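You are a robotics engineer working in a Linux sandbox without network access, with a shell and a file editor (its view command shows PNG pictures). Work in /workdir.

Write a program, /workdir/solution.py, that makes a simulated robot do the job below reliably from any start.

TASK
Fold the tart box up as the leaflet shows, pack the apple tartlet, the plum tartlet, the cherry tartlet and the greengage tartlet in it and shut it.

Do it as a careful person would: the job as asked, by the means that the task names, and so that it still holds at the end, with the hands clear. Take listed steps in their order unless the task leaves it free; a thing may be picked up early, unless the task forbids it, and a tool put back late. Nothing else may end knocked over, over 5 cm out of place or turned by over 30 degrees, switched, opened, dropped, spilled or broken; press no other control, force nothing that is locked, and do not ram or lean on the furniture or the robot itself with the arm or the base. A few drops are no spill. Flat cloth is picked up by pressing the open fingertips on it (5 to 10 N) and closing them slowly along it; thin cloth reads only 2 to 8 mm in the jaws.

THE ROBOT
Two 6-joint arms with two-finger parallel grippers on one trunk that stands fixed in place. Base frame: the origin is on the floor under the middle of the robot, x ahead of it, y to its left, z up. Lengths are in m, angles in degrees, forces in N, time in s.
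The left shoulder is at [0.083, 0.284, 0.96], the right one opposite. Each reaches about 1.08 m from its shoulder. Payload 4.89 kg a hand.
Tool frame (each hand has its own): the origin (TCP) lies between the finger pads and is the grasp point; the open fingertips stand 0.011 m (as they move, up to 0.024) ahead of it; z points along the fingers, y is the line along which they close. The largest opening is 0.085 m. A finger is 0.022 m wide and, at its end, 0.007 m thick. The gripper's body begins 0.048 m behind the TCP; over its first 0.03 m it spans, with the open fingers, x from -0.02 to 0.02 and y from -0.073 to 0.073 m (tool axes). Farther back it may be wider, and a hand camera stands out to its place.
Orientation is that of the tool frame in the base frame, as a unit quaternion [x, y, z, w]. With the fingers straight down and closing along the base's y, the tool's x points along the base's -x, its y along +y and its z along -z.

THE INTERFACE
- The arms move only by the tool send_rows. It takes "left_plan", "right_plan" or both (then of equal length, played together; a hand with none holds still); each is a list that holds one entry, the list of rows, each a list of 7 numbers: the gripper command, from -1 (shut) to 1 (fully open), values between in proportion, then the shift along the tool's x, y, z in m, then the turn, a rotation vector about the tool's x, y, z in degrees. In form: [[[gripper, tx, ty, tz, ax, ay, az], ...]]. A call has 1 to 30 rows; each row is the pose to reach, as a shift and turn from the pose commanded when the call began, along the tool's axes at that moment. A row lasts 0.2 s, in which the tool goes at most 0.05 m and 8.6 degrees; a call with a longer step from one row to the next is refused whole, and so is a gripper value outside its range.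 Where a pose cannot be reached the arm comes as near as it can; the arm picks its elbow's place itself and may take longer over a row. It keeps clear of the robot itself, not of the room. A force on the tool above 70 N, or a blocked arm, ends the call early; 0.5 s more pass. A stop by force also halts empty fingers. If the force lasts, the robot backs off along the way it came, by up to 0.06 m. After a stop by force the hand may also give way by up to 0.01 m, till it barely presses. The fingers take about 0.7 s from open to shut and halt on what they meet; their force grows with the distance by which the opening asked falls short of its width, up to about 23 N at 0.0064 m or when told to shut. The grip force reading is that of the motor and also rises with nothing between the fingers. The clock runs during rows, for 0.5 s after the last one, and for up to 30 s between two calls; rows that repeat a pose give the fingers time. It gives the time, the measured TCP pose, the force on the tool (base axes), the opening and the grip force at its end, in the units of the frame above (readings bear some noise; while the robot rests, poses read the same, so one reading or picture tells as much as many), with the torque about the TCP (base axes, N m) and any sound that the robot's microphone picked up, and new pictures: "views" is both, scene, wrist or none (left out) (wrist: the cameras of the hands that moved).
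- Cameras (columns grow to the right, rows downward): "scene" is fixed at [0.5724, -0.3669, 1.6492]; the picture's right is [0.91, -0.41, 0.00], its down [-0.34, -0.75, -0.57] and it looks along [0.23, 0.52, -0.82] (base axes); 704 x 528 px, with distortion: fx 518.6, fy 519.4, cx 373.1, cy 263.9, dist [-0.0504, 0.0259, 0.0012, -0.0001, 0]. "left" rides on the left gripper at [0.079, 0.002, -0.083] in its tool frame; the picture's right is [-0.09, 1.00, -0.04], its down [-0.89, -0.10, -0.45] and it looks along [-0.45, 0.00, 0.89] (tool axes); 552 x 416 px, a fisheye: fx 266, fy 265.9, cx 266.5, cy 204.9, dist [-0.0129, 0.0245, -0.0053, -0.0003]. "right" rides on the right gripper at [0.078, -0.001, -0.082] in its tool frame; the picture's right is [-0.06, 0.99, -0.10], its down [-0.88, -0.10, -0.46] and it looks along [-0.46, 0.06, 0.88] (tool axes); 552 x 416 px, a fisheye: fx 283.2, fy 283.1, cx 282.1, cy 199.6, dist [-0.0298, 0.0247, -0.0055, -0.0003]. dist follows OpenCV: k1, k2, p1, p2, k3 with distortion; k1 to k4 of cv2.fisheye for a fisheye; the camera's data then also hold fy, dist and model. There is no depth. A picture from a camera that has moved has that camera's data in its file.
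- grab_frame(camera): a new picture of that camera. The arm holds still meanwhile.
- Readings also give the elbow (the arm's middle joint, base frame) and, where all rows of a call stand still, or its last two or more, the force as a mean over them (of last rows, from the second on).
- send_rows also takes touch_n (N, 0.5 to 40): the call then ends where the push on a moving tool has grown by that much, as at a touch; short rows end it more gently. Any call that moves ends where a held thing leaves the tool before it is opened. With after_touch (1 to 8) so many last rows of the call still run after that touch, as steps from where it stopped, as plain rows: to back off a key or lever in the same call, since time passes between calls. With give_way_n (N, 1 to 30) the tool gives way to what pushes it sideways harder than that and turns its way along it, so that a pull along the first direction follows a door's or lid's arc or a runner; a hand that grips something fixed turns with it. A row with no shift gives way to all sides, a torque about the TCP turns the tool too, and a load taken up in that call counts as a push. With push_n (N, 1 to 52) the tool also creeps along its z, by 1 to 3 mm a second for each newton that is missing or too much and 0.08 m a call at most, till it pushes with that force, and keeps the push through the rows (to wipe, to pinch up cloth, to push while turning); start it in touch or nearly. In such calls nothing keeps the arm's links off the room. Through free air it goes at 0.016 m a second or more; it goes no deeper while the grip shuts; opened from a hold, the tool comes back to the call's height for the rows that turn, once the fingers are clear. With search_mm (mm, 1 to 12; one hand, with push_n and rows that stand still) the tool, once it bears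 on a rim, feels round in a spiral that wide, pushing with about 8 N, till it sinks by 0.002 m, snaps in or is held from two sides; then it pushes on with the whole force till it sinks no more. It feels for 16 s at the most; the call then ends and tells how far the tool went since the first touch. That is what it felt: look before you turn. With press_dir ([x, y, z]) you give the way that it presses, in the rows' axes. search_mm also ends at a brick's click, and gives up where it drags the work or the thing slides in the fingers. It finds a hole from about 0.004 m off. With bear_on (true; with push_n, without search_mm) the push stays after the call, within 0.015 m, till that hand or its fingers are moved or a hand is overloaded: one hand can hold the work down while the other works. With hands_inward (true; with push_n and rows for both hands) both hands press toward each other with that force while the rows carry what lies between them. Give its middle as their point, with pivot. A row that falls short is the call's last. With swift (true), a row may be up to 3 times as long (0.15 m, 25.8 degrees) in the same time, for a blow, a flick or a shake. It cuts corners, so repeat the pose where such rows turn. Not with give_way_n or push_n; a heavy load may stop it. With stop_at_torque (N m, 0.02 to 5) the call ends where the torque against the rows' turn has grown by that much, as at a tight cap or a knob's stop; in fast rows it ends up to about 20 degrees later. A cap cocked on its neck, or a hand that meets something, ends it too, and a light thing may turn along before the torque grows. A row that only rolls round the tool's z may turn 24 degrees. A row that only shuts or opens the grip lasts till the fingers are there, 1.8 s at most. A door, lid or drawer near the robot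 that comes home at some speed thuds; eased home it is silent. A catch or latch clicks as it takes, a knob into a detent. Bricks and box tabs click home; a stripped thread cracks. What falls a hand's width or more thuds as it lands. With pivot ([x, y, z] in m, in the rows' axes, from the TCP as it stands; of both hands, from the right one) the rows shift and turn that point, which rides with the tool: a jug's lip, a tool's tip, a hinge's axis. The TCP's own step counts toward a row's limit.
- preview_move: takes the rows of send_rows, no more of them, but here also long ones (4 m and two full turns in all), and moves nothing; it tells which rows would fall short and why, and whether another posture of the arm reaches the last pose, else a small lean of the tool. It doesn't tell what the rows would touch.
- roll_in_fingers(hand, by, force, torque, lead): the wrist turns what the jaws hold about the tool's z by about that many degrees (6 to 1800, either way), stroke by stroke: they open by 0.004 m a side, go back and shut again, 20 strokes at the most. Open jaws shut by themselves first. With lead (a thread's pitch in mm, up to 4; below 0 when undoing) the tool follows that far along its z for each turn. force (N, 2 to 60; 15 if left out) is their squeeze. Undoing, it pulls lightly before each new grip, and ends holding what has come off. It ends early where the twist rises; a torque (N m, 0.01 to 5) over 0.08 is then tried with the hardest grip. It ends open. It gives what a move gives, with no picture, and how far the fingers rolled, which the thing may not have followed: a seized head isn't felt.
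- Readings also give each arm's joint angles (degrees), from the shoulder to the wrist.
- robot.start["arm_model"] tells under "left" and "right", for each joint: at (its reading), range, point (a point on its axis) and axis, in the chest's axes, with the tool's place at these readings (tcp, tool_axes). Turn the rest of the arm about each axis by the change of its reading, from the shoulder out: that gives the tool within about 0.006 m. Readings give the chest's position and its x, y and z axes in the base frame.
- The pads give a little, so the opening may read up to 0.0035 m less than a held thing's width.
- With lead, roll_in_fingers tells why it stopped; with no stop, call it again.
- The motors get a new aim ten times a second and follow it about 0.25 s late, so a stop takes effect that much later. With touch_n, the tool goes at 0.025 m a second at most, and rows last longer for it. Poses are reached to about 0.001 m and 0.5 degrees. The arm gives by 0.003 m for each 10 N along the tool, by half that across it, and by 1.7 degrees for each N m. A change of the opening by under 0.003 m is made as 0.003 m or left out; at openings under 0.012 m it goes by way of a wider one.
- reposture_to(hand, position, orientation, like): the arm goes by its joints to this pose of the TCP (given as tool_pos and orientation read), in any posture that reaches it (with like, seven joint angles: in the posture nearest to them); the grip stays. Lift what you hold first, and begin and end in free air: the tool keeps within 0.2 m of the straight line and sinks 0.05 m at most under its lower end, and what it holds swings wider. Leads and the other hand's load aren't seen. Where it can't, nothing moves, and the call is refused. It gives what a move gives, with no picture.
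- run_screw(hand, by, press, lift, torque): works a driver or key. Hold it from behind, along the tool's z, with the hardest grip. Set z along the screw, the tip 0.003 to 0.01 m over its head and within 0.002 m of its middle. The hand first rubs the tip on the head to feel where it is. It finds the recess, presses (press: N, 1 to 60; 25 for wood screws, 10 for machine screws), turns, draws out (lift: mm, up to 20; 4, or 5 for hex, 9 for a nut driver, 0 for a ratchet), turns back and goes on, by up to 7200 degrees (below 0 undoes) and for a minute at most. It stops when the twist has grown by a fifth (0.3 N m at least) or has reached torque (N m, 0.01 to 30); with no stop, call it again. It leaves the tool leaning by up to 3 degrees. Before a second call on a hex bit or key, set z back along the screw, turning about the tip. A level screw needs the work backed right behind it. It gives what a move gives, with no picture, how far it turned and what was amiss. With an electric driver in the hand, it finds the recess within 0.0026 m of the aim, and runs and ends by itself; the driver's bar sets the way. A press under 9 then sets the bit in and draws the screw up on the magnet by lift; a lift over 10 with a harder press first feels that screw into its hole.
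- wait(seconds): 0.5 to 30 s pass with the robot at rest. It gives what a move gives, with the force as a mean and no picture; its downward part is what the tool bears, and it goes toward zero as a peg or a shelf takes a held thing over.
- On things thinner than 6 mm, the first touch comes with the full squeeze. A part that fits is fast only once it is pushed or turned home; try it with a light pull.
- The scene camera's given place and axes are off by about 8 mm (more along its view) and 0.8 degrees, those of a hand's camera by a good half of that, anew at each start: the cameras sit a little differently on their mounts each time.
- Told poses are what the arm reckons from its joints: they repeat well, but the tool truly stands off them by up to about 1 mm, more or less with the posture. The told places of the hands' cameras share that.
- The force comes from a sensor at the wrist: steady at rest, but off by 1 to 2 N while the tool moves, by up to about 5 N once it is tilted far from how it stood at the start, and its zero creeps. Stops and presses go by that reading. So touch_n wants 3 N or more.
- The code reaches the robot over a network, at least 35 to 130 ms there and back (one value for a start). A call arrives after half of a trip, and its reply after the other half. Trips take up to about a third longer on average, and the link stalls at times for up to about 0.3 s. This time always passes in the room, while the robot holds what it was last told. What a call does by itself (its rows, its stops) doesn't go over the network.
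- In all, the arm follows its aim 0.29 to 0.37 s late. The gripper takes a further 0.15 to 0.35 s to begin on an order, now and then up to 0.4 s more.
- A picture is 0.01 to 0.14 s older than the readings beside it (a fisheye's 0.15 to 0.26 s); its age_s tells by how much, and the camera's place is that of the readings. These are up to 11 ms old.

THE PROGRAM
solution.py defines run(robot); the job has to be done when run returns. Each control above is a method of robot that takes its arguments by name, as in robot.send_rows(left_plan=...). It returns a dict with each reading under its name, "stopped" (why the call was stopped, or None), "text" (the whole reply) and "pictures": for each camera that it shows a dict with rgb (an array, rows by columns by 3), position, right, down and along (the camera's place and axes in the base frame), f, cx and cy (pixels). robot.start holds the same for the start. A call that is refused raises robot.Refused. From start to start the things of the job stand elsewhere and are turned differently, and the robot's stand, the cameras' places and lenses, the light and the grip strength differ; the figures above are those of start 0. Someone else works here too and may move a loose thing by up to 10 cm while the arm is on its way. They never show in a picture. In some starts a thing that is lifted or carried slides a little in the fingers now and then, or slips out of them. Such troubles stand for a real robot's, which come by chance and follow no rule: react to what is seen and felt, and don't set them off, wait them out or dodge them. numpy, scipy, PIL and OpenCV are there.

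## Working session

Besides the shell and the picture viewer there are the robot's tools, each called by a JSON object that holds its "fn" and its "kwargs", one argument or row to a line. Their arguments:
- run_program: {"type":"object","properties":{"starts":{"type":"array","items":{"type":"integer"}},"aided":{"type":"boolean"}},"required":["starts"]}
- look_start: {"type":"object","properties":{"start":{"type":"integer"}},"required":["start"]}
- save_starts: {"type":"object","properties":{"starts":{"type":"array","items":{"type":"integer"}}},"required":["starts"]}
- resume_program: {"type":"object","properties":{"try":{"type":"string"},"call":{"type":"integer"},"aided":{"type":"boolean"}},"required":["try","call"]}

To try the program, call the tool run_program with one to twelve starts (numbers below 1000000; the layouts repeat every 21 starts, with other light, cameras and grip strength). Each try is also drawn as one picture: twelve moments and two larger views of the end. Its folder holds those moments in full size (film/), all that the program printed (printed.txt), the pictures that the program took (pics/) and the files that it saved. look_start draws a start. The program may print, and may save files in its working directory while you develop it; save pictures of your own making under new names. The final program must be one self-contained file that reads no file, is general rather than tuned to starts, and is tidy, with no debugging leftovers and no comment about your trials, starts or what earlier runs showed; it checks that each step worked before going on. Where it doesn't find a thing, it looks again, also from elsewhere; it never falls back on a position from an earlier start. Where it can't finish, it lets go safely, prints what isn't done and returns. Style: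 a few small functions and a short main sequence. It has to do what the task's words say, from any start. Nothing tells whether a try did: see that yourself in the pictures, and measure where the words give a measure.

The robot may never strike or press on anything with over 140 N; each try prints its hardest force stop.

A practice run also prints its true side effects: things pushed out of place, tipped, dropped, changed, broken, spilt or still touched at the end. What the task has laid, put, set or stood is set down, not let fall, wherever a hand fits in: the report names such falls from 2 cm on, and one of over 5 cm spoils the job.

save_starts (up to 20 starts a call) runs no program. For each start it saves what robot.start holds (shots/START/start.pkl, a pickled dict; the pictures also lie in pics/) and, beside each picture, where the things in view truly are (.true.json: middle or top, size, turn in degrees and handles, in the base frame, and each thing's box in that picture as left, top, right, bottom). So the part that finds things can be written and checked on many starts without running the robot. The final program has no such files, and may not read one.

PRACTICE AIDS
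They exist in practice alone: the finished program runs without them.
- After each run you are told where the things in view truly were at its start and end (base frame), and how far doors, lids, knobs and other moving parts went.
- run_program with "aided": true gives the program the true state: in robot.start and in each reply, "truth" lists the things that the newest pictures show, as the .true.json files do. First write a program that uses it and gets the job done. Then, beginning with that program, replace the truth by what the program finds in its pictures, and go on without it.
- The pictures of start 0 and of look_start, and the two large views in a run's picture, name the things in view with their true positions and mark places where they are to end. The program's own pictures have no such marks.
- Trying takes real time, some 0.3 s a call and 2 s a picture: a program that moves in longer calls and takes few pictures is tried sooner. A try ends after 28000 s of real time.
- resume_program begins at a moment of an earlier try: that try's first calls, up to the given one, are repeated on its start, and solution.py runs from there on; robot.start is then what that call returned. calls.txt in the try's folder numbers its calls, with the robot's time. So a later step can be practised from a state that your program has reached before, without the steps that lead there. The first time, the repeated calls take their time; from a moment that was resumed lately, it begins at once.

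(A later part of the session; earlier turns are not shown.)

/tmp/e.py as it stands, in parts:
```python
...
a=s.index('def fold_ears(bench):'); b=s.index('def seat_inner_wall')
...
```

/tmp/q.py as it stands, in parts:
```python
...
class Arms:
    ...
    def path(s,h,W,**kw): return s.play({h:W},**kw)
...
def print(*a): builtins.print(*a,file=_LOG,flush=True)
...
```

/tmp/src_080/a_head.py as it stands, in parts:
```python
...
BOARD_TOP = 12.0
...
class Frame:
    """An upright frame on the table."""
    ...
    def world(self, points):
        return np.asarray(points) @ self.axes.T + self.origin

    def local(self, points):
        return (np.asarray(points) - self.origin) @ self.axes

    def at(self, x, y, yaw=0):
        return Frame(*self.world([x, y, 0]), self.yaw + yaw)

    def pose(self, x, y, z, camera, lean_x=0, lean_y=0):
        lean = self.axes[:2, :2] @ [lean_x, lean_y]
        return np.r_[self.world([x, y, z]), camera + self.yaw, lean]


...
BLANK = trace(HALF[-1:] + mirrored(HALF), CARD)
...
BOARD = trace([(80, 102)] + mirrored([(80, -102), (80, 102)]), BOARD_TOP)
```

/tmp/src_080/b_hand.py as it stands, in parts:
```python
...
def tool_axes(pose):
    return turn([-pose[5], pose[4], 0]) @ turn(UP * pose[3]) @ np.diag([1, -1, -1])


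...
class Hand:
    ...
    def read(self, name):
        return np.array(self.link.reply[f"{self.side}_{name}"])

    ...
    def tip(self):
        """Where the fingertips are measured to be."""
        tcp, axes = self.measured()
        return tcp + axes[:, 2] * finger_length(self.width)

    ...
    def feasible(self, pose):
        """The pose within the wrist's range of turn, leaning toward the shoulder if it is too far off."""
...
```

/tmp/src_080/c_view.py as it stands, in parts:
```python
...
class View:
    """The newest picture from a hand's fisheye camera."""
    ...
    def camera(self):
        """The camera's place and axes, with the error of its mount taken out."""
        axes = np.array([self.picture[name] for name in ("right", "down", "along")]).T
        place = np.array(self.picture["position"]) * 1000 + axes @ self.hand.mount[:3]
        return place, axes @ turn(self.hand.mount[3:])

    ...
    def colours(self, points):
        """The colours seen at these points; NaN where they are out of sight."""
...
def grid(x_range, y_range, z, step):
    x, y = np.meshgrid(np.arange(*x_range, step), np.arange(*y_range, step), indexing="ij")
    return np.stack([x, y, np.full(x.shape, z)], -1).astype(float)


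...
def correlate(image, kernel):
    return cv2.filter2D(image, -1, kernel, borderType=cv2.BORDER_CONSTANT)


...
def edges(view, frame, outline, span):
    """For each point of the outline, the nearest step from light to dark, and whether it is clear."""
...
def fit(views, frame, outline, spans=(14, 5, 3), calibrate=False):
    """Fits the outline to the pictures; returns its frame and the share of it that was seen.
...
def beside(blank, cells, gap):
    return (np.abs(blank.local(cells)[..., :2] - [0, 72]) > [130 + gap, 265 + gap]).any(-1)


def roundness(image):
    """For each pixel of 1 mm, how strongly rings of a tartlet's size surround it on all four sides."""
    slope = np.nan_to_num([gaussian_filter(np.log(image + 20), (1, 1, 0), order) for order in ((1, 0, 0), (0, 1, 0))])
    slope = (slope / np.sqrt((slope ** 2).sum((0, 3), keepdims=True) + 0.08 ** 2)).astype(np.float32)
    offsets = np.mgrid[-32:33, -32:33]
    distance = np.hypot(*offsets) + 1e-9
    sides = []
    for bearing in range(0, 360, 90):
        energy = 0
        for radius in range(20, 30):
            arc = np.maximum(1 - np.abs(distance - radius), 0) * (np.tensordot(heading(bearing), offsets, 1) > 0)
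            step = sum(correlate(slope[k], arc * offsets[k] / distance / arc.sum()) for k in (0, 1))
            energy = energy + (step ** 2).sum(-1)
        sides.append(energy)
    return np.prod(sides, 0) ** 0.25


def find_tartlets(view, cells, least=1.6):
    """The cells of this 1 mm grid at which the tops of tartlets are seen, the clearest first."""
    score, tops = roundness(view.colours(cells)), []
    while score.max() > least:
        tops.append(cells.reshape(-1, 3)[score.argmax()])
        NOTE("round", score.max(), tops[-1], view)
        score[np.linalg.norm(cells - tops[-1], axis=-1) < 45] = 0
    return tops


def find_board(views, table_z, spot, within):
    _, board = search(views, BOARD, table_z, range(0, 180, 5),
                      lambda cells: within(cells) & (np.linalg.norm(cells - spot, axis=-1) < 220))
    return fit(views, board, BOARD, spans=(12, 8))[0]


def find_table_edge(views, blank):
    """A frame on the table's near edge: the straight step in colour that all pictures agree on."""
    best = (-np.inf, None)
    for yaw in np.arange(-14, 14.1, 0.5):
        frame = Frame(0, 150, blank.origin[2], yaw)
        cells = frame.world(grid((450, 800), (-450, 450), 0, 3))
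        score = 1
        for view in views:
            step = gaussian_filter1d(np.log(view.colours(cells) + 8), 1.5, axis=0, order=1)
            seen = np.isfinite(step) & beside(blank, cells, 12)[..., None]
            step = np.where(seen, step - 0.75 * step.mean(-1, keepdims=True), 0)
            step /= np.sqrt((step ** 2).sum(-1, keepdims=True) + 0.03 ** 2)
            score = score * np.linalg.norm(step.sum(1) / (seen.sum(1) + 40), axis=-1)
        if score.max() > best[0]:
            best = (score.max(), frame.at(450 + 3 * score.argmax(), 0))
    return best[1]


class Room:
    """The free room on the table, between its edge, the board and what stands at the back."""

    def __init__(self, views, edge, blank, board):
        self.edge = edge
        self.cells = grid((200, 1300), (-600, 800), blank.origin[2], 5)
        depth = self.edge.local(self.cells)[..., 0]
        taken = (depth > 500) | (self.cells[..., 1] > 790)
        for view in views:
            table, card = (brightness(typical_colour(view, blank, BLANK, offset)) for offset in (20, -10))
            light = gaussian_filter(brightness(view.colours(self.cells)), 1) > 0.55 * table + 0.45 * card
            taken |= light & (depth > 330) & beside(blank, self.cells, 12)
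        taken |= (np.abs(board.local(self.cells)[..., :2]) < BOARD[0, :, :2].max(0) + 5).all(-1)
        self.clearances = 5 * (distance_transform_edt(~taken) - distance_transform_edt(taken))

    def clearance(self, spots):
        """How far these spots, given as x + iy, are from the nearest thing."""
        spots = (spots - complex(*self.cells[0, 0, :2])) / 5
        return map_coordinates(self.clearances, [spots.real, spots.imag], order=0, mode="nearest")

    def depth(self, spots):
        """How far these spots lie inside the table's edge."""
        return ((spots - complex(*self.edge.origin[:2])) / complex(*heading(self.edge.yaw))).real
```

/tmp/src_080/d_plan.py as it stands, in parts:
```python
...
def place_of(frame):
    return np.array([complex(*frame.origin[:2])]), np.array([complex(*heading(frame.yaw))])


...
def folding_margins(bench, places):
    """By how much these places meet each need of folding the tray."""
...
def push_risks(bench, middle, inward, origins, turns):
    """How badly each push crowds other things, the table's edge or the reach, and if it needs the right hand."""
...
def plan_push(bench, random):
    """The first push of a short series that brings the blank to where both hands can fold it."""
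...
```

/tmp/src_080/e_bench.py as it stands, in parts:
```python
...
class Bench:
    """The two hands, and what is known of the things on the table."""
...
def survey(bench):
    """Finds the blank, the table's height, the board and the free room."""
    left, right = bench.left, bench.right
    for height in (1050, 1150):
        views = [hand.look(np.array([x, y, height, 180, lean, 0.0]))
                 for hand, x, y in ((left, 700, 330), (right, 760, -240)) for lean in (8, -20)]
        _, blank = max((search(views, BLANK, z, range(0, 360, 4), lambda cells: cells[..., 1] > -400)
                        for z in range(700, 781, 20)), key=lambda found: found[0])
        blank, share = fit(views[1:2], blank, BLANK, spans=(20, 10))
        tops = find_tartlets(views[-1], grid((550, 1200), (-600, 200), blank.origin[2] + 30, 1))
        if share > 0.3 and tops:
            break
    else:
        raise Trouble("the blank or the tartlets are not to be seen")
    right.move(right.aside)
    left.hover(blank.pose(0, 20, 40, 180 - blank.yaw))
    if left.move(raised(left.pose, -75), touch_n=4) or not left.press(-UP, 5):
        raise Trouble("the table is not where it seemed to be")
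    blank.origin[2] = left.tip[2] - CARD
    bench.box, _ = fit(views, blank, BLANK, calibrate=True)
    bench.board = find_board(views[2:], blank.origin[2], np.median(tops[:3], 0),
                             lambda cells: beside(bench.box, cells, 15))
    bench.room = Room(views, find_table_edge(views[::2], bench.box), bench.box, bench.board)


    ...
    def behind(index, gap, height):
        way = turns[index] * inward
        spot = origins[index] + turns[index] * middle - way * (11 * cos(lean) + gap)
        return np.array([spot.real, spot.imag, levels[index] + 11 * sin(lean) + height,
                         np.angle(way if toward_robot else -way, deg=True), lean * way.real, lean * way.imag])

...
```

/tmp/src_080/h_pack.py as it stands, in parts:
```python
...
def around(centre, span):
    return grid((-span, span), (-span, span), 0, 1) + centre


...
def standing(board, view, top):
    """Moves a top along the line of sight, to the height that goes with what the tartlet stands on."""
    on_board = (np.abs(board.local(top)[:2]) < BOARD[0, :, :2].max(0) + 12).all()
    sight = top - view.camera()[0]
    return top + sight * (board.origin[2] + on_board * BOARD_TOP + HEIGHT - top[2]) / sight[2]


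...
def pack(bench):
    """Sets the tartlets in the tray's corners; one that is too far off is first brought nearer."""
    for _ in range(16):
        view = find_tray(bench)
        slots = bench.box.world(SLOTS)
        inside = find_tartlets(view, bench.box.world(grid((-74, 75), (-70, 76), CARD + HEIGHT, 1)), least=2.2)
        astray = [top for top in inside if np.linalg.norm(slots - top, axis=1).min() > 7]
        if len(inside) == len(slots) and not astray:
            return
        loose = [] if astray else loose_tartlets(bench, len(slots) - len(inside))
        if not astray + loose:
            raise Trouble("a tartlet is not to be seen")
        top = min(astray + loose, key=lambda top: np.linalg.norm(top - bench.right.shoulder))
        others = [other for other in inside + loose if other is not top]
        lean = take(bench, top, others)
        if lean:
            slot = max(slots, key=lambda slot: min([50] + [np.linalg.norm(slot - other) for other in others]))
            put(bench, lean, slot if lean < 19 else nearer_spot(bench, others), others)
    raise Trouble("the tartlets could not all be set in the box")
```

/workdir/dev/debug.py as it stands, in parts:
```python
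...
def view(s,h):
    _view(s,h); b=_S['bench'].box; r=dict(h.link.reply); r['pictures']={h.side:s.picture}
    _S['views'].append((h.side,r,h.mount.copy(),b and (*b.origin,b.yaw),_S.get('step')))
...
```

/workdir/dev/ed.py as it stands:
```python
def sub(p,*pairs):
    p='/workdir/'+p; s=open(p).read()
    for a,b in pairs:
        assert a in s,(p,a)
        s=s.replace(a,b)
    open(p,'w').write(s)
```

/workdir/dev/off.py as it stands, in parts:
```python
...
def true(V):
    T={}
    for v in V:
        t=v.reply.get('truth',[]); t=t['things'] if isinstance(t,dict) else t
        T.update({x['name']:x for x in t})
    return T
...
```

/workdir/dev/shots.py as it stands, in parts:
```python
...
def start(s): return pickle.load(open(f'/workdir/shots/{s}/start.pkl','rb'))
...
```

View /workdir/pics/a.png

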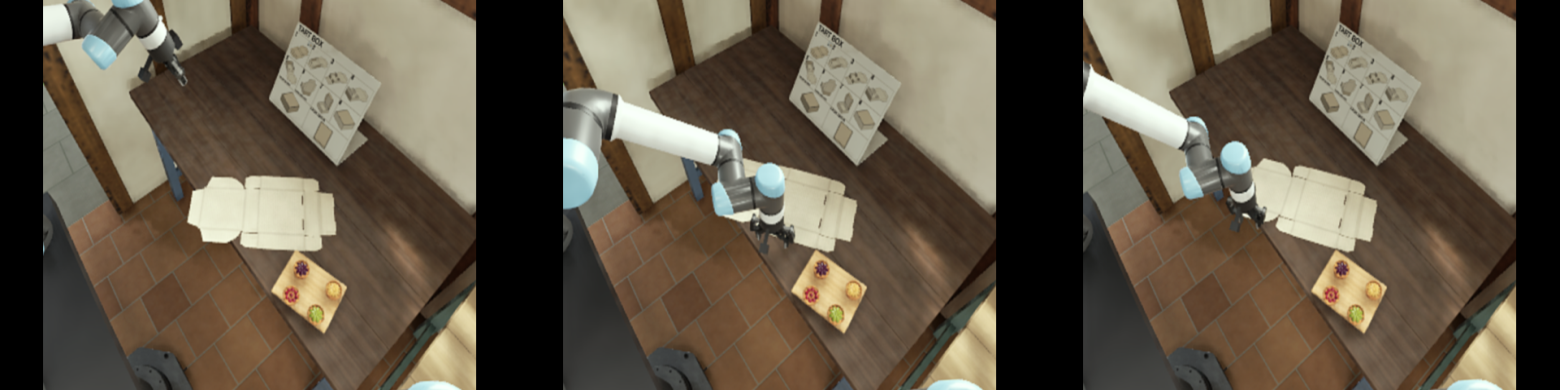

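```bash
cd /workdir && cat > dev/offline.py <<'EOF'
import glob,json,types,numpy as np,cv2,pickle
NOTE=lambda *a:None
exec(''.join(open(f).read() for f in sorted(glob.glob('/workdir/src/*.py'))))
def bench0():
    return Bench(types.SimpleNamespace(start=pickle.load(open('/workdir/shots/3/start.pkl','rb'))))
def load(path,hand,pose=None):
    v=View.__new__(View); v.hand=hand; v.picture=json.load(open(path[:-4]+'.json')); v.picture['rgb']=cv2.imread(path)[...,::-1]; v.width=0
    if pose is None:
        p0=json.load(open(path.rsplit('/',1)[0]+('/001_left.json' if hand.side=='left' else '/003_right.json')))
        q=np.array([700,330,1050,180,8,0.]) if hand.side=='left' else np.array([760,-240,1050,180,8,0.]); q=hand.feasible(q)
        A=lambda p:np.array([p[n] for n in('right','down','along')]).T
        R=A(v.picture)@np.linalg.inv(A(p0)); v.tool=R@tool_axes(q); v.tip=np.array(v.picture['position'])*1000+R@(q[:3]-np.array(p0['position'])*1000)
    else: pose=hand.feasible(pose); v.tip,v.tool=pose[:3],tool_axes(pose)
    return v
def truth0(s):
    for c in('scene','left','right'):
        t=json.load(open(f'/workdir/shots/{s%21}/pics/000_{c}.true.json')); t=t['things'] if isinstance(t,dict) else t
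        for x in t:
            if x['name']=='tart box': return Frame(*np.array(x['centre'])*1000-[0,0,1.5],x['yaw'])
def surveyed(d):
    b=bench0(); f=[p for p in sorted(glob.glob(d+'/pics/*.png')) if '000_' not in p][:4]
    views=[load(p,h) for p,h in zip(f,(b.left,b.left,b.right,b.right))]
    blank=truth0(int(d.split('start')[1]))
    tops=find_tartlets(views[-1], grid((550, 1200), (-600, 200), blank.origin[2] + 30, 1))
    b.box,_=fit(views,blank,BLANK,calibrate=True)
    b.board=find_board(views[2:],blank.origin[2],np.median(tops[:3],0),lambda c:beside(b.box,c,15))
    b.room=Room(views,find_table_edge(views[::2],b.box),b.box,b.board)
    return b,views
def show(b,views,k=1):
    im=np.zeros(b.room.cells.shape)
    for v in views:
        c=v.colours(b.room.cells); im=np.where(np.isfinite(c),c,im)
    im=cv2.resize(im[...,::-1].astype(np.uint8),None,fx=k,fy=k); m=cv2.resize((b.room.clearances<0).astype(np.uint8),None,fx=k,fy=k)
    cv2.drawContours(im,cv2.findContours(m,cv2.RETR_LIST,cv2.CHAIN_APPROX_NONE)[0],-1,(0,255,0),1); return im[int(60*k):][::-1,::-1]
EOF
cat > /tmp/t.py <<'EOF'
exec(open('/workdir/dev/offline.py').read())
o=[]
for d in ('runs/081_start45','runs/081_start66'):
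    b,V=surveyed(d); print(b.room.edge.origin,b.room.edge.yaw,b.board.origin); o.append(show(b,V,2.5))
    h,m,i,w,O,T=plan_push(b,np.random.default_rng(0)); print(h.side,m,O[-1],np.angle(T[-1],deg=True))
cv2.imwrite('pics/a.png',np.hstack(o))
EOF
python /tmp/t.py
```

```text
[794.51570748 122.25490012 741.5       ] -2.0 [ 704.90896709 -288.26958542  741.5       ]
left (-117.5+230j) (874.251350597753-15.291446590249397j) 1.2944621708129656Traceback (most recent call last):
  File "/tmp/t.py", line 4, in <module>
    b,V=surveyed(d); print(b.room.edge.origin,b.room.edge.yaw,b.board.origin); o.append(show(b,V,2.5))
        ~~~~~~~~^^^
  File "<string>", line 22, in surveyed
  File "<string>", line 9, in load
FileNotFoundError: [Errno 2] No such file or directory: 'runs/081_start66/pics/003_right.json'
```

View /workdir/pics/a.png

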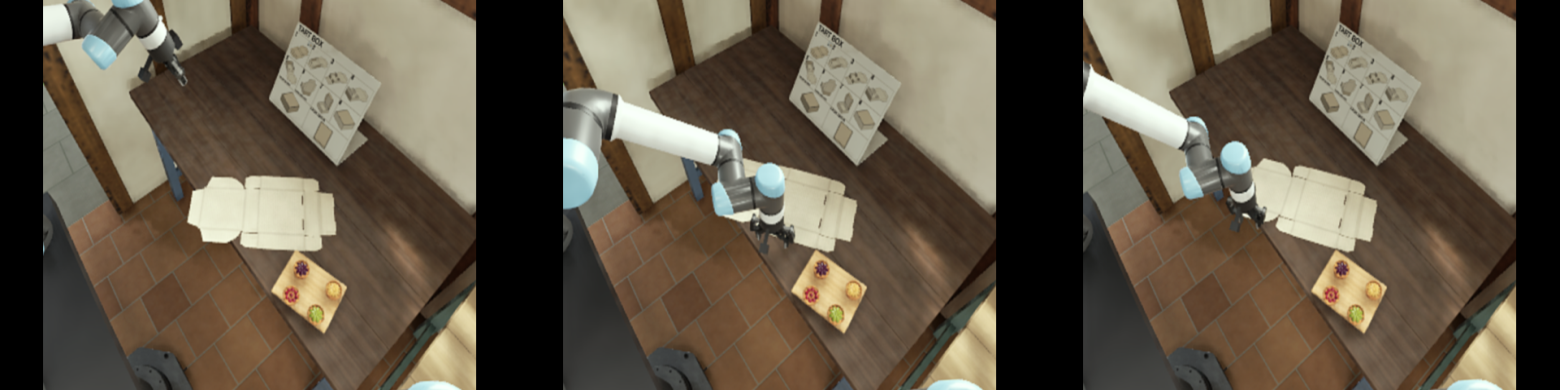

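```bash
cd /workdir && python - <<'EOF'
s=open('dev/offline.py').read()
s=s.replace("""json.load(open(path.rsplit('/',1)[0]+('/001_left.json' if hand.side=='left' else '/003_right.json')))""","""json.load(open(sorted(glob.glob(path.rsplit('/',1)[0]+f'/???_{hand.side}.json'))[1]))""")
s=s.replace("f=[p for p in sorted(glob.glob(d+'/pics/*.png')) if '000_' not in p][:4]","f=[p for p in sorted(glob.glob(d+'/pics/*.png')) if '000_' not in p and 'scene' not in p][:4]")
open('dev/offline.py','w').write(s)
EOF
cat > /tmp/t.py <<'EOF'
exec(open('/workdir/dev/offline.py').read())
from multiprocessing import Pool
D={}
for d in sorted(glob.glob('runs/*')):
    if int(d[5:8])>=45 and len(glob.glob(d+'/pics/00[1-6]_*.png'))>=4: D[int(d.split('start')[1])]=d
def job(d):
    b,V=surveyed(d); return d,(*b.box.origin,b.box.yaw),(*b.board.origin,b.board.yaw),(*b.room.edge.origin,b.room.edge.yaw),b.left.mount,b.right.mount
R=Pool(4).map(job,[D[k] for k in sorted(D,key=lambda k:(k%21,k))])
pickle.dump(R,open('/tmp/surveys.pkl','wb'))
print(' | '.join(f"{r[0].split('start')[1]}: {r[3][0]:.0f} {r[3][3]:.0f}" for r in R))
EOF
nproc; time python /tmp/t.py
cat >> dev/offline.py <<'EOF'
def cached():
    for d,box,board,edge,ml,mr in pickle.load(open('/tmp/surveys.pkl','rb')):
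        b=bench0(); b.box,b.board,b.left.mount,b.right.mount=Frame(*box),Frame(*board),ml,mr
        f=[p for p in sorted(glob.glob(d+'/pics/*.png')) if '000_' not in p and 'scene' not in p][:4]
        yield int(d.split('start')[1]),b,[load(p,h) for p,h in zip(f,(b.left,b.left,b.right,b.right))],Frame(*edge)
EOF
cat > /tmp/t2.py <<'EOF'
exec(open('/workdir/dev/offline.py').read())
o=[]
for s,b,V,e in cached():
    if s in(45,66):
        c=grid((350,950),(-650,750),b.box.origin[2],4)
        o.append(np.hstack([np.nan_to_num(v.colours(c))[::-1,::-1,::-1] for v in V]))
cv2.imwrite('pics/a.png',np.vstack(o))
EOF
python /tmp/t2.py
```

```text
2
21: 657 1 | 42: 654 1 | 63: 651 1 | 1: 561 2 | 22: 558 2 | 2: 626 -4 | 23: 628 -4 | 44: 628 -4 | 3: 584 4 | 24: 612 -2 | 45: 795 -2 | 66: 795 -2 | 4: 597 -2 | 25: 591 -1 | 5: 714 6 | 26: 701 6 | 6: 720 0 | 27: 639 2 | 7: 585 1 | 28: 585 0 | 8: 619 -5 | 29: 616 -5 | 50: 618 -6 | 71: 616 -5 | 9: 627 2 | 30: 627 2 | 10: 612 0 | 31: 606 0 | 11: 588 1 | 32: 600 0 | 12: 604 -5 | 33: 600 -6 | 13: 556 4 | 34: 556 4 | 55: 556 4 | 14: 565 -5 | 35: 573 -6 | 15: 591 6 | 36: 591 6 | 57: 595 5 | 16: 607 5 | 37: 606 6 | 58: 603 6 | 17: 569 2 | 38: 569 3 | 18: 572 6 | 39: 576 6 | 60: 576 6 | 19: 569 4 | 40: 566 4 | 20: 573 -0 | 41: 573 -0
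real	3m46.776s
user	7m5.827s
sys	0m1.917s
[ WARN:0@1.825] global loadsave.cpp:1063 imwrite_ Unsupported depth image for selected encoder is fallbacked to CV_8U.
```

View /workdir/pics/a.png

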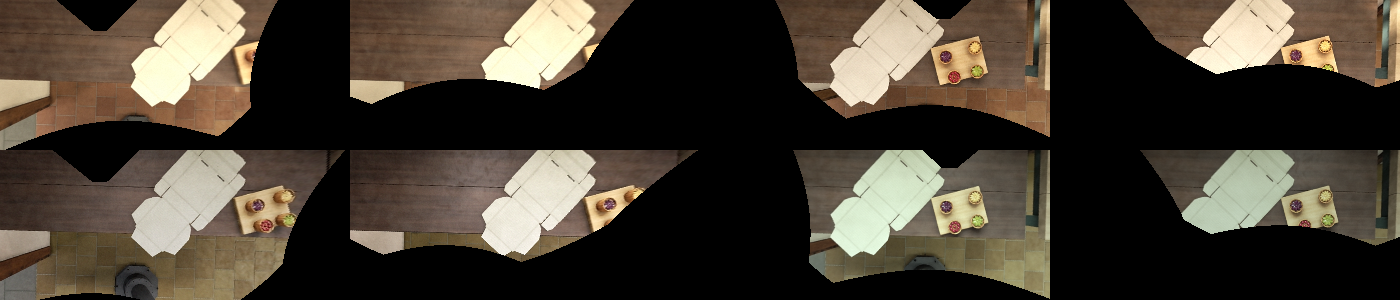

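```bash
cd /workdir && cat > /tmp/t3.py <<'EOF'
exec(open('/workdir/dev/offline.py').read())
from multiprocessing import Pool
cv2.setNumThreads(1)
ALL=list(cached()); YAWS=np.arange(-14,14.1,.5)
def job(i):
    s,b,V,e=ALL[i]; blank,board=b.box,b.board; views=V[::2]
    def free(c): return beside(blank,c,12)&(np.abs(board.local(c)[...,:2])>BOARD[0,:,:2].max(0)+25).any(-1)
    c=grid((730,950),(-300,600),blank.origin[2],5)
    tab=[np.nanmedian(np.log(v.colours(c[free(c)])+8),0) for v in views]
    S={k:[] for k in 'ABC'}
    for yaw in YAWS:
        fr=Frame(0,150,blank.origin[2],yaw); cells=fr.world(grid((450,800),(-600,450),0,3)); fm=free(cells)
        sc={k:[] for k in S}
        for v,t in zip(views,tab):
            L=np.log(v.colours(cells)+8)-t; L=L-.75*L.mean(-1,keepdims=True); L[~fm]=np.nan
            st=gaussian_filter1d(L,1.5,axis=0,order=1); seen=np.isfinite(st); st=np.nan_to_num(st)
            a=st/np.sqrt((st**2).sum(-1,keepdims=True)+.03**2)
            sc['A'].append(np.linalg.norm(a.sum(1)/(seen.sum(1)+40),axis=-1))
            a=st/np.sqrt((st**2).sum(-1,keepdims=True)+.015**2)
            sc['B'].append(np.linalg.norm(gaussian_filter1d(a,15,axis=1),axis=-1).sum(1)/(seen[...,0].sum(1)+40))
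            d=-gaussian_filter(np.linalg.norm(L,axis=-1),1.5,order=(1,0))
            sc['C'].append(np.maximum(np.nansum(d/np.hypot(d,.015),1)/(np.isfinite(d).sum(1)+40),0))
        for k in S: S[k].append(sc[k])
    return {k:np.array(v) for k,v in S.items()}
R=Pool(2).map(job,range(len(ALL))); pickle.dump([(a[0],r) for a,r in zip(ALL,R)],open('/tmp/edges.pkl','wb'))
for a,r in zip(ALL,R):
    o=f'{a[0]}:'
    for k,v in r.items():
        v=np.sqrt(v.prod(1)); i,j=np.unravel_index(v.argmax(),v.shape); w=v.copy(); w[:,max(j-10,0):j+11]=0
        o+=f' {450+3*j} {YAWS[i]:.0f} {v.max()/w.max():.1f} |'
    print(o)
EOF
time python /tmp/t3.py
```

```text
21: 654 2 2.4 | 654 1 2.0 | 654 0 2.3 |
42: 654 1 2.0 | 654 1 1.8 | 660 2 1.3 |
63: 651 1 1.8 | 654 0 1.7 | 654 1 2.5 |
1: 561 2 1.9 | 561 2 1.8 | 621 5 1.2 |
22: 558 2 1.8 | 558 2 1.5 | 555 2 2.0 |
2: 627 -4 2.7 | 627 -4 2.0 | 627 -4 3.7 |
23: 630 -4 1.7 | 630 -4 1.6 | 627 -4 3.0 |
44: 630 -4 2.6 | 630 -4 1.9 | 627 -4 1.9 |
3: 585 4 1.0 | 612 -2 1.5 | 618 -0 1.2 |
24: 612 -2 1.4 | 612 -2 1.3 | 609 -2 2.2 |
45: 612 -2 1.2 | 612 -2 1.2 | 609 -2 2.0 |
66: 615 -2 1.2 | 609 -2 1.2 | 609 -2 2.1 |
4: 597 -2 2.2 | 597 -2 1.9 | 591 -2 2.5 |
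25: 591 -2 1.5 | 594 -2 1.8 | 591 -2 2.1 |
5: 714 6 1.9 | 714 6 1.4 | 711 6 2.2 |
26: 708 6 1.6 | 708 6 1.5 | 705 6 1.9 |
6: 651 5 1.7 | 639 2 1.8 | 636 2 2.0 |
27: 639 2 1.8 | 639 2 1.8 | 639 2 1.6 |
7: 585 1 1.3 | 585 1 1.2 | 582 0 1.1 |
28: 585 0 2.0 | 582 1 1.6 | 582 1 1.4 |
8: 621 -5 2.3 | 621 -5 2.0 | 615 -4 2.0 |
29: 618 -5 3.1 | 618 -5 2.0 | 618 -5 2.6 |
50: 621 -5 2.8 | 621 -5 1.9 | 702 -4 1.2 |
71: 618 -5 2.0 | 618 -5 1.8 | 627 -6 1.6 |
9: 627 2 2.3 | 627 2 1.7 | 627 2 2.4 |
30: 630 2 1.9 | 630 2 1.8 | 627 2 2.3 |
10: 612 1 2.0 | 612 1 1.8 | 609 0 2.1 |
31: 606 0 2.3 | 606 1 1.8 | 606 0 2.1 |
11: 588 1 1.1 | 594 0 1.4 | 594 0 1.9 |
32: 600 0 1.8 | 597 1 1.6 | 594 1 2.0 |
12: 606 -6 1.6 | 606 -5 1.3 | 603 -6 1.1 |
33: 603 -6 2.0 | 603 -6 1.5 | 603 -6 1.7 |
13: 558 4 1.8 | 558 4 1.6 | 555 4 1.2 |
34: 558 4 2.0 | 558 4 1.8 | 555 4 1.9 |
55: 558 4 1.7 | 555 4 1.6 | 555 4 2.6 |
14: 564 -5 1.2 | 567 -6 1.3 | 753 -6 1.3 |
35: 576 -6 1.3 | 576 -5 1.4 | 573 -6 1.2 |
15: 594 6 1.9 | 594 6 1.9 | 591 6 2.3 |
36: 594 6 2.1 | 594 6 1.9 | 591 6 1.7 |
57: 594 6 1.4 | 594 6 1.5 | 591 6 3.5 |
16: 609 5 2.2 | 609 5 1.7 | 609 5 2.2 |
37: 609 6 1.9 | 609 5 1.4 | 606 6 2.4 |
58: 606 5 1.8 | 606 5 1.4 | 606 5 3.1 |
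17: 570 3 1.9 | 567 3 1.6 | 564 3 1.8 |
38: 567 4 2.1 | 567 4 1.8 | 561 3 1.0 |
18: 576 6 2.2 | 579 6 1.6 | 576 6 2.8 |
39: 576 6 1.3 | 579 6 1.5 | 576 6 2.1 |
60: 579 6 2.5 | 576 6 1.8 | 570 6 2.1 |
19: 570 4 2.4 | 570 4 1.8 | 567 4 2.5 |
40: 567 4 1.5 | 570 4 1.7 | 567 4 2.9 |
20: 570 0 1.7 | 570 0 1.5 | 570 -0 2.4 |
41: 573 -0 2.1 | 573 -0 1.4 | 570 -0 1.2 |
real	1m8.438s
user	1m59.636s
sys	0m5.991s
```

```bash
cd /workdir && python - <<'EOF'
import pickle,numpy as np
from scipy.ndimage import uniform_filter1d
R=pickle.load(open('/tmp/edges.pkl','rb')); Y=np.arange(-14,14.1,.5)
def inner(v,k=1): return np.maximum(v-k*uniform_filter1d(v,11,axis=-1,mode='nearest')[...,np.minimum(np.arange(v.shape[-1])+9,v.shape[-1]-1)],0)
M={'B':lambda r:r['B'].prod(1)**.5,'Bsum':lambda r:r['B'].sum(1),'Bin':lambda r:inner(r['B']).prod(1)**.5,'Binsum':lambda r:inner(r['B'].sum(1)),'AB':lambda r:(r['A']*r['B']).prod(1)**.25,'ABC':lambda r:(r['A']*r['B']*r['C']).prod(1)**(1/6),'B+C':lambda r:(r['B']+r['C']).sum(1)}
for k,f in M.items():
    m=[]
    for s,r in R:
        b=r['B'].prod(1); j=np.unravel_index(b.argmax(),b.shape)[1]
        v=f(r); w=v.copy(); w[:,max(j-10,0):j+11]=0; m.append((round(v[:,j-2:j+3].max()/w.max(),2),s))
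    print(k,[(float(a),s) for a,s in sorted(m)[:6]],np.median([a for a,_ in m]))
EOF
```

```text
B [(1.17, 66), (1.22, 7), (1.24, 45), (1.31, 12), (1.33, 14), (1.33, 24)] 1.65
Bsum [(1.16, 66), (1.23, 7), (1.23, 45), (1.31, 12), (1.33, 14), (1.33, 24)] 1.6349999999999998
Bin [(1.27, 7), (1.36, 11), (1.43, 14), (1.47, 35), (1.61, 55), (1.62, 12)] 2.19
Binsum [(1.28, 7), (1.37, 11), (1.43, 14), (1.47, 35), (1.57, 12), (1.61, 55)] 2.18
AB [(1.16, 66), (1.2, 3), (1.21, 14), (1.22, 11), (1.23, 45), (1.28, 7)] 1.76
ABC [(0.59, 50), (0.61, 14), (1.04, 1), (1.26, 35), (1.35, 7), (1.43, 11)] 2.105
B+C [(0.77, 14), (1.0, 50), (1.27, 1), (1.28, 35), (1.3, 7), (1.31, 3)] 1.98
```

```bash
cd /workdir && cat > /tmp/t4.py <<'EOF'
exec(open('/workdir/dev/offline.py').read())
b=bench0(); box=Frame(668,174,746.5,6); o=[]
for p in sorted(glob.glob('runs/081_start60/pics/*_right.png')):
    v=load(p,b.right); c=box.local(v.camera()[0]); n=int(p.split('/')[-1][:3])
    if n>200 and np.abs(c[:2]).max()<140 and c[2]<300:
        im=np.nan_to_num(v.colours(box.world(grid((-95,95),(-95,95),23,1))))[...,::-1].astype(np.uint8).copy()
        T=find_tartlets(v,box.world(grid((-74,75),(-70,76),23,1)),least=2.2)
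        for t in T: x,y,_=box.local(t); cv2.circle(im,(int(y+95),int(x+95)),3,(255,0,0),-1)
        cv2.putText(im,str(n),(2,14),0,.5,(0,255,255)); o.append(im)
print(len(o)); o=o[:16]; o+=[o[0]*0]*(-len(o)%8)
cv2.imwrite('pics/a.png',np.vstack([np.hstack(o[i:i+8]) for i in range(0,len(o),8)]))
EOF
python /tmp/t4.py
```

```text
53
```

View /workdir/pics/a.png

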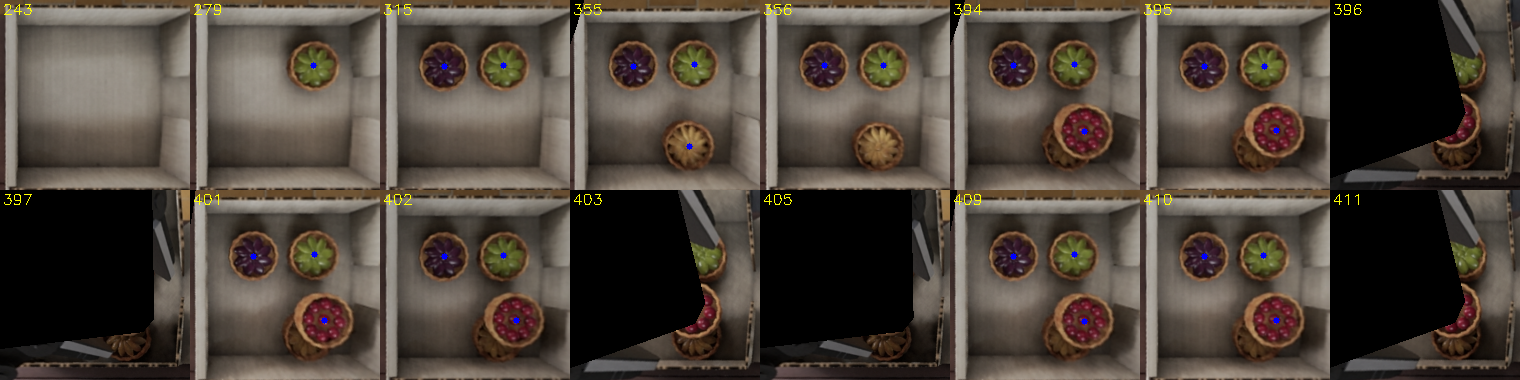

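```bash
cd /workdir && cat > /tmp/t5.py <<'EOF'
exec(open('/workdir/dev/offline.py').read())
from multiprocessing import Pool
cv2.setNumThreads(1)
def job(d):
    out=[]; b=bench0()
    for side,r,mount,box,step in pickle.load(open(d+'/views.pkl','rb')):
        if step!='pack' or 'truth' not in r: continue
        b.link.reply=r; h=b.right; h.mount=mount; h.width=min(r['right_opening']*1000,85); v=View(h); box=Frame(*box)
        t=r['truth']; t=t['things'] if isinstance(t,dict) else t
        T=[(np.array(x['centre'])*1000+[0,0,10],x['name'][:2],x.get('tilt',0)) for x in t if 'tartlet' in x['name']]
        c=box.local(v.camera()[0])
        if h.width>30: kind,cells='near',around(min(T,key=lambda x:np.linalg.norm(x[0]-v.tip))[0],50) if T else None
        elif c[2]<290: kind,cells='tray',box.world(grid((-74,75),(-70,76),23,1))
        else: kind,cells='far',around(np.r_[v.tip[:2]+[-25,0],box.origin[2]+30],210)
        if cells is not None: out.append((d[5:],kind,v.colours(cells).astype('f2'),cells[::1,::1][[0,0,1],[0,1,0]],T))
    return out
D=[d for d in sorted(glob.glob('runs/*')) if int(d[5:8]) in(49,61,67,75,80) and glob.glob(d+'/state_pack.pkl')]
R=sum(Pool(2).map(job,D),[]); pickle.dump(R,open('/tmp/tarts.pkl','wb'))
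import collections; print(len(D),collections.Counter(r[1] for r in R))
EOF
time python /tmp/t5.py
cat > /tmp/t6.py <<'EOF'
exec(open('/workdir/dev/offline.py').read())
from multiprocessing import Pool
cv2.setNumThreads(1)
R=pickle.load(open('/tmp/tarts.pkl','rb'))
b=bench0(); box=Frame(668,174,746.5,6); cells=box.world(grid((-74,75),(-70,76),23,1))
R.append(('081_60','tray',load('runs/081_start60/pics/356_right.png',b.right).colours(cells),cells[[0,0,1],[0,1,0]],[(box.world([x,y,23]),n,0) for x,y,n in((51,23,'ap'),(-30,-31,'pl'),(-30,28,'gr'))]))
def job(r):
    d,kind,im,c,T=r; im=im.astype(float); s=roundness(im); out=[]
    L=np.log(im+20); L=L-L.mean(-1,keepdims=True); ch=gaussian_filter(np.nan_to_num(np.linalg.norm(L-np.nanmedian(L,(0,1)),axis=-1)),12)
    I,J=np.mgrid[:s.shape[0],:s.shape[1]]; P=c[0]+I[...,None]*(c[2]-c[0])+J[...,None]*(c[1]-c[0])
    for _ in range(6):
        if s.max()<.3: break
        k=np.unravel_index(s.argmax(),s.shape); e,n,tl=min([(np.linalg.norm((t[0]-P[k])[:2]),t[1],t[2]) for t in T]+[(999,'',0)])
        out.append((kind,d,float(s[k]),float(ch[k]),e,n,tl)); s[np.linalg.norm(P-P[k],axis=-1)<45]=0
    return out
O=sum(Pool(2).map(job,R),[])
for kind in('tray','near','far'):
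    G=[o for o in O if o[0]==kind and o[4]<10]; B=[o for o in O if o[0]==kind and o[4]>=10]
    f=lambda L:' '.join(f'{o[1][:3]}_{o[1].split("t")[-1]}:{o[2]:.1f}/{o[3]:.2f}/{o[5]}' for o in L)
    print(kind,len(G),len(B),'\n true low',f(sorted(G,key=lambda o:o[2])[:6]),'\n false high',f(sorted(B,key=lambda o:-o[2])[:6]))
    if kind=='tray': print(' true pale',f(sorted(G,key=lambda o:o[3])[:6]),'\n false coloured',f(sorted(B,key=lambda o:-o[3])[:6]))
EOF
time python /tmp/t6.py
```

```text
35 Counter({'tray': 220, 'near': 164, 'far': 153})
tray 406 485 
 true low 081_081_60:2.0/0.29/ap 075_14:2.3/0.20/ap 075_14:2.3/0.21/ap 061_10:2.4/0.11/ap 061_10:2.5/0.24/gr 075_14:2.5/0.20/ap 
 false high 080_35:1.7/0.08/pl 080_22:1.7/0.10/ch 080_35:1.7/0.07/pl 061_9:1.6/0.10/ch 049_13:1.6/0.08/ch 067_34:1.6/0.08/ch
 true pale 067_7:4.0/0.10/ap 061_10:2.4/0.11/ap 067_7:3.9/0.12/ap 061_10:2.7/0.12/ap 067_7:4.2/0.12/ap 061_10:2.9/0.12/ap 
 false coloured 080_38:0.5/0.22/ch 080_38:0.7/0.21/ch 061_10:1.1/0.21/gr 080_38:0.9/0.21/ch 061_10:0.6/0.20/gr 080_38:0.4/0.20/ch
near 164 52 
 true low 067_7:2.1/0.31/pl 080_28:2.5/0.32/ch 061_6:2.6/0.31/pl 061_19:2.8/0.07/ap 080_25:2.8/0.17/ap 080_38:2.8/0.31/gr 
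 false high 061_3:0.6/0.04/ch 075_14:0.6/0.31/ch 075_3:0.6/0.04/ch 061_9:0.6/0.05/gr 080_30:0.5/0.05/gr 049_13:0.5/0.06/ap
far 356 554 
 true low 049_16:0.4/0.02/ch 049_16:1.8/0.24/pl 080_26:2.1/0.25/ap 080_26:2.1/0.26/ap 061_19:2.1/0.18/ap 080_26:2.2/0.25/ap 
 false high 061_19:1.8/0.20/gr 061_9:1.7/0.11/ap 061_9:1.7/0.11/ch 049_13:1.7/0.04/ch 049_13:1.7/0.05/ch 061_9:1.7/0.11/ch
real	0m7.991s
user	0m10.815s
sys	0m2.319s
numpy/lib/_nanfunctions_impl.py:1216: RuntimeWarning: All-NaN slice encountered
  return fnb._ureduce(a, func=_nanmedian, keepdims=keepdims,
numpy/lib/_nanfunctions_impl.py:1216: RuntimeWarning: All-NaN slice encountered
  return fnb._ureduce(a, func=_nanmedian, keepdims=keepdims,

real	4m12.833s
user	8m14.923s
sys	0m0.699s
```

```bash
cd /workdir && python - <<'EOF'
s=open('/tmp/t6.py').read()
a=s.index("    L=np.log(im+20)"); b=s.index("    I,J=np.mgrid")
s=s[:a]+"""    sl=np.nan_to_num([gaussian_filter(np.log(im+20),(1,1,0),o) for o in((1,0,0),(0,1,0))]); sl=(sl/np.sqrt((sl**2).sum((0,3),keepdims=True)+.08**2))
    disc=np.hypot(*np.mgrid[-32:33,-32:33])<16; ch=correlate(np.sqrt((sl**2).sum((0,3))),disc/disc.sum())
"""+s[b:]
s=s.replace("for kind in(","pickle.dump(O,open('/tmp/peaks.pkl','wb'))\nfor kind in(").replace("    if kind=='tray': print(","    print(")
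s+="    print(' product',[round(o[2]*o[3],2) for o in sorted(G,key=lambda o:o[2]*o[3])[:6]],[round(o[2]*o[3],2) for o in sorted(B,key=lambda o:-o[2]*o[3])[:6]])\n"
open('/tmp/t6.py','w').write(s)
EOF
python /tmp/t6.py
```

```text
tray 406 485 
 true low 081_081_60:2.0/0.69/ap 075_14:2.3/0.54/ap 075_14:2.3/0.54/ap 061_10:2.4/0.48/ap 061_10:2.5/0.66/gr 075_14:2.5/0.56/ap 
 false high 080_35:1.7/0.21/pl 080_22:1.7/0.18/ch 080_35:1.7/0.21/pl 061_9:1.6/0.25/ch 049_13:1.6/0.24/ch 067_34:1.6/0.22/ch
 true pale 061_10:2.7/0.48/ap 061_10:2.4/0.48/ap 061_10:2.9/0.48/ap 067_7:3.9/0.48/ap 067_7:4.2/0.49/ap 067_7:4.0/0.49/ap 
 false coloured 067_7:0.7/0.57/ch 061_6:0.3/0.57/ap 067_7:0.4/0.56/ch 067_23:0.6/0.56/ap 061_6:0.3/0.54/gr 061_6:0.3/0.53/ap
 product [1.15, 1.26, 1.26, 1.27, 1.33, 1.36] [0.53, 0.43, 0.43, 0.42, 0.42, 0.42]
near 164 52 
 true low 067_7:2.1/0.81/pl 080_28:2.5/0.88/ch 061_6:2.6/0.89/pl 061_19:2.8/0.63/ap 080_25:2.8/0.74/ap 080_38:2.8/0.82/gr 
 false high 061_3:0.6/0.12/ch 075_14:0.6/0.59/ch 075_3:0.6/0.12/ch 061_9:0.6/0.16/gr 080_30:0.5/0.16/gr 049_13:0.5/0.18/ap
 true pale 067_7:3.4/0.54/ap 067_21:3.6/0.61/ap 049_16:3.1/0.62/ap 067_37:3.5/0.62/ap 080_33:4.0/0.62/ap 067_21:3.3/0.63/ap 
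 false coloured 067_39:0.4/0.78/ch 080_26:0.4/0.73/gr 080_26:0.4/0.69/gr 075_14:0.6/0.59/ch 075_3:0.4/0.55/pl 061_3:0.4/0.55/pl
 product [1.67, 1.76, 1.84, 1.94, 1.94, 1.98] [0.35, 0.34, 0.31, 0.27, 0.24, 0.24]
far 356 554 
 true low 049_16:0.4/0.13/ch 049_16:1.8/0.85/pl 080_26:2.1/0.55/ap 080_26:2.1/0.57/ap 061_19:2.1/0.53/ap 080_26:2.2/0.54/ap 
 false high 061_19:1.8/0.60/gr 061_9:1.7/0.22/ap 061_9:1.7/0.23/ch 049_13:1.7/0.23/ch 049_13:1.7/0.25/ch 061_9:1.7/0.23/ch
 true pale 049_16:0.4/0.13/ch 080_27:3.0/0.45/ap 080_33:2.9/0.45/ap 080_27:2.8/0.47/ap 080_35:3.0/0.48/ap 061_10:3.4/0.50/ap 
 false coloured 067_39:0.8/0.81/pl 067_39:1.1/0.79/pl 049_16:0.6/0.77/ch 049_16:0.4/0.62/pl 061_19:1.0/0.60/ch 061_19:1.8/0.60/gr
 product [0.05, 1.15, 1.17, 1.2, 1.22, 1.26] [1.06, 0.84, 0.68, 0.68, 0.63, 0.61]
```

```bash
cd /workdir && cat > /tmp/e.py <<'EOF'
exec(open('/workdir/dev/ed.py').read())
s=open('src/c_view.py').read()
a=s.index('def find_table_edge'); b=s.index('class Room')
s=s[:a]+'''def colour_steps(image):
    """For each row, how much of its length shows a step in colour across it."""
    step = gaussian_filter1d(np.log(image + 8), 1.5, axis=0, order=1)
    seen = np.isfinite(step[..., 0])
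    step = np.nan_to_num(step - 0.75 * step.mean(-1, keepdims=True))
    step /= np.sqrt((step ** 2).sum(-1, keepdims=True) + 0.015 ** 2)
    return np.linalg.norm(gaussian_filter1d(step, 15, axis=1), axis=-1).sum(1) / (seen.sum(1) + 40)


def find_table_edge(views, blank, board):
    """A frame on the table's near edge: a straight step in colour, short of the board, with even wood behind."""
    best = (-np.inf, None)
    for yaw in np.arange(-14, 14.1, 0.5):
        frame = Frame(0, 150, blank.origin[2], yaw)
        cells = frame.world(grid((420, frame.local(board.origin)[0]), (-600, 450), 0, 3))
        bare = beside(blank, cells, 12) & ~on_board(board, cells, 25)
        steps = sum(colour_steps(np.where(bare[..., None], view.colours(cells), np.nan)) for view in views)
        score = np.correlate(steps, np.r_[1, 0, 0, 0, [-0.1] * 10])
        if score.max() > best[0]:
            best = (score.max(), frame.at(420 + 3 * score.argmax(), 0))
    return best[1]


'''+s[b:]
open('src/c_view.py','w').write(s)
sub('src/c_view.py',
('def roundness(image):\n    """For each pixel of 1 mm, how strongly rings of a tartlet\'s size surround it on all four sides."""',
 'def on_board(board, cells, gap):\n    return (np.abs(board.local(cells)[..., :2]) < BOARD[0, :, :2].max(0) + gap).all(-1)\n\n\ndef tartlet_likeness(image):\n    """For each pixel of 1 mm, how clearly it lies amid a pattern of fruit with a rim on all four sides."""'),
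("    return np.prod(sides, 0) ** 0.25\n","    middle = distance < 16\n    return np.prod(sides, 0) ** 0.25 * correlate(np.sqrt((slope ** 2).sum((0, 3))), middle / middle.sum())\n"),
("def find_tartlets(view, cells, least=1.6):","def find_tartlets(view, cells):"),
("roundness(view.colours(cells)), []\n    while score.max() > least:","tartlet_likeness(view.colours(cells)), []\n    while score.max() > 0.8:"),
("        taken |= (np.abs(board.local(self.cells)[..., :2]) < BOARD[0, :, :2].max(0) + 5).all(-1)\n","        taken |= on_board(board, self.cells, 5)\n"))
sub('src/h_pack.py',
("    on_board = (np.abs(board.local(top)[:2]) < BOARD[0, :, :2].max(0) + 12).all()\n",""),
("on_board * BOARD_TOP","on_board(board, top, 12) * BOARD_TOP"),
(", least=2.2",""))
sub('src/e_bench.py',("find_table_edge(views[::2], bench.box)","find_table_edge(views[::2], bench.box, bench.board)"))
EOF
python /tmp/e.py; cat > /tmp/t7.py <<'EOF'
exec(open('/workdir/dev/offline.py').read())
from multiprocessing import Pool
cv2.setNumThreads(1)
ALL=list(cached())
def job(i):
    s,b,V,e=ALL[i]; e=find_table_edge(V[::2],b.box,b.board); b.room=Room(V,e,b.box,b.board); im=show(b,V,.62)
    tops=find_tartlets(V[-1], grid((550, 1200), (-600, 200), b.box.origin[2] + 30, 1))
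    good=[bool(on_board(b.board,t,0)) for t in tops]
    n=0;risk=0
    for n in range(16):
        if folding_margins(b,place_of(b.box)).min()>=-1.5*n: break
        h,m,w,_,O,T=plan_push(b,np.random.default_rng(n)); risk+=push_risks(b,np.array([m]),np.array([w]),O[None],T[None])[0][0]
        b.box=Frame(O[-1].real,O[-1].imag,b.box.origin[2],np.angle(T[-1],deg=True))
    im=im.copy(); cv2.putText(im,str(s),(2,14),0,.5,(0,255,255))
    return f'{s}: {e.origin[0]:.0f} {e.yaw:.0f} t{sum(good)}/{len(good)} p{n} r{risk:.0f}',im
R=Pool(2).map(job,range(len(ALL))); print(' | '.join(r[0] for r in R))
o=[r[1] for r in R]; o+=[o[0]*0]*(-len(o)%9); cv2.imwrite('pics/a.png',np.vstack([np.hstack(o[i:i+9]) for i in range(0,len(o),9)]))
EOF
time python /tmp/t7.py
```

```text
21: 657 0 t4/4 p4 r3 | 42: 654 0 t4/4 p4 r6 | 63: 657 0 t4/4 p4 r0 | 1: 561 2 t4/4 p2 r0 | 22: 558 2 t4/5 p2 r0 | 2: 626 -4 t4/4 p1 r0 | 23: 629 -4 t4/4 p1 r0 | 44: 628 -4 t4/4 p1 r0 | 3: 615 -2 t3/3 p3 r0 | 24: 615 -2 t3/3 p3 r0 | 45: 612 -2 t2/2 p3 r0 | 66: 612 -2 t3/3 p3 r0 | 4: 597 -2 t4/4 p1 r0 | 25: 597 -2 t4/4 p1 r0 | 5: 710 6 t3/3 p5 r0 | 26: 711 5 t2/2 p3 r0 | 6: 642 2 t4/4 p1 r0 | 27: 639 2 t4/4 p1 r0 | 7: 585 1 t3/3 p1 r0 | 28: 585 1 t4/4 p1 r0 | 8: 619 -5 t4/4 p2 r5 | 29: 616 -5 t4/4 p2 r5 | 50: 619 -5 t4/4 p2 r3 | 71: 616 -4 t4/4 p2 r4 | 9: 630 2 t4/4 p1 r0 | 30: 630 2 t4/4 p1 r0 | 10: 612 1 t4/4 p1 r1 | 31: 609 0 t4/4 p2 r0 | 11: 600 0 t4/4 p4 r0 | 32: 600 1 t3/3 p4 r0 | 12: 606 -6 t4/4 p0 r0 | 33: 603 -6 t4/4 p0 r0 | 13: 556 4 t3/3 p4 r0 | 34: 556 4 t4/4 p4 r0 | 55: 556 4 t4/4 p4 r0 | 14: 567 -6 t3/3 p1 r0 | 35: 574 -5 t4/4 p1 r0 | 15: 591 6 t4/4 p1 r0 | 36: 591 6 t4/4 p1 r0 | 57: 591 6 t4/4 p1 r0 | 16: 613 4 t4/4 p2 r0 | 37: 610 5 t4/4 p1 r0 | 58: 604 5 t4/4 p1 r0 | 17: 569 3 t4/4 p1 r0 | 38: 566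 4 t4/4 p1 r0 | 18: 576 6 t4/4 p2 r0 | 39: 576 6 t4/5 p2 r0 | 60: 576 6 t4/4 p2 r0 | 19: 569 4 t3/3 p1 r0 | 40: 569 4 t4/4 p1 r0 | 20: 573 0 t4/4 p1 r0 | 41: 573 -0 t4/4 p1 r0
real	4m36.509s
user	8m13.691s
sys	0m26.272s
```

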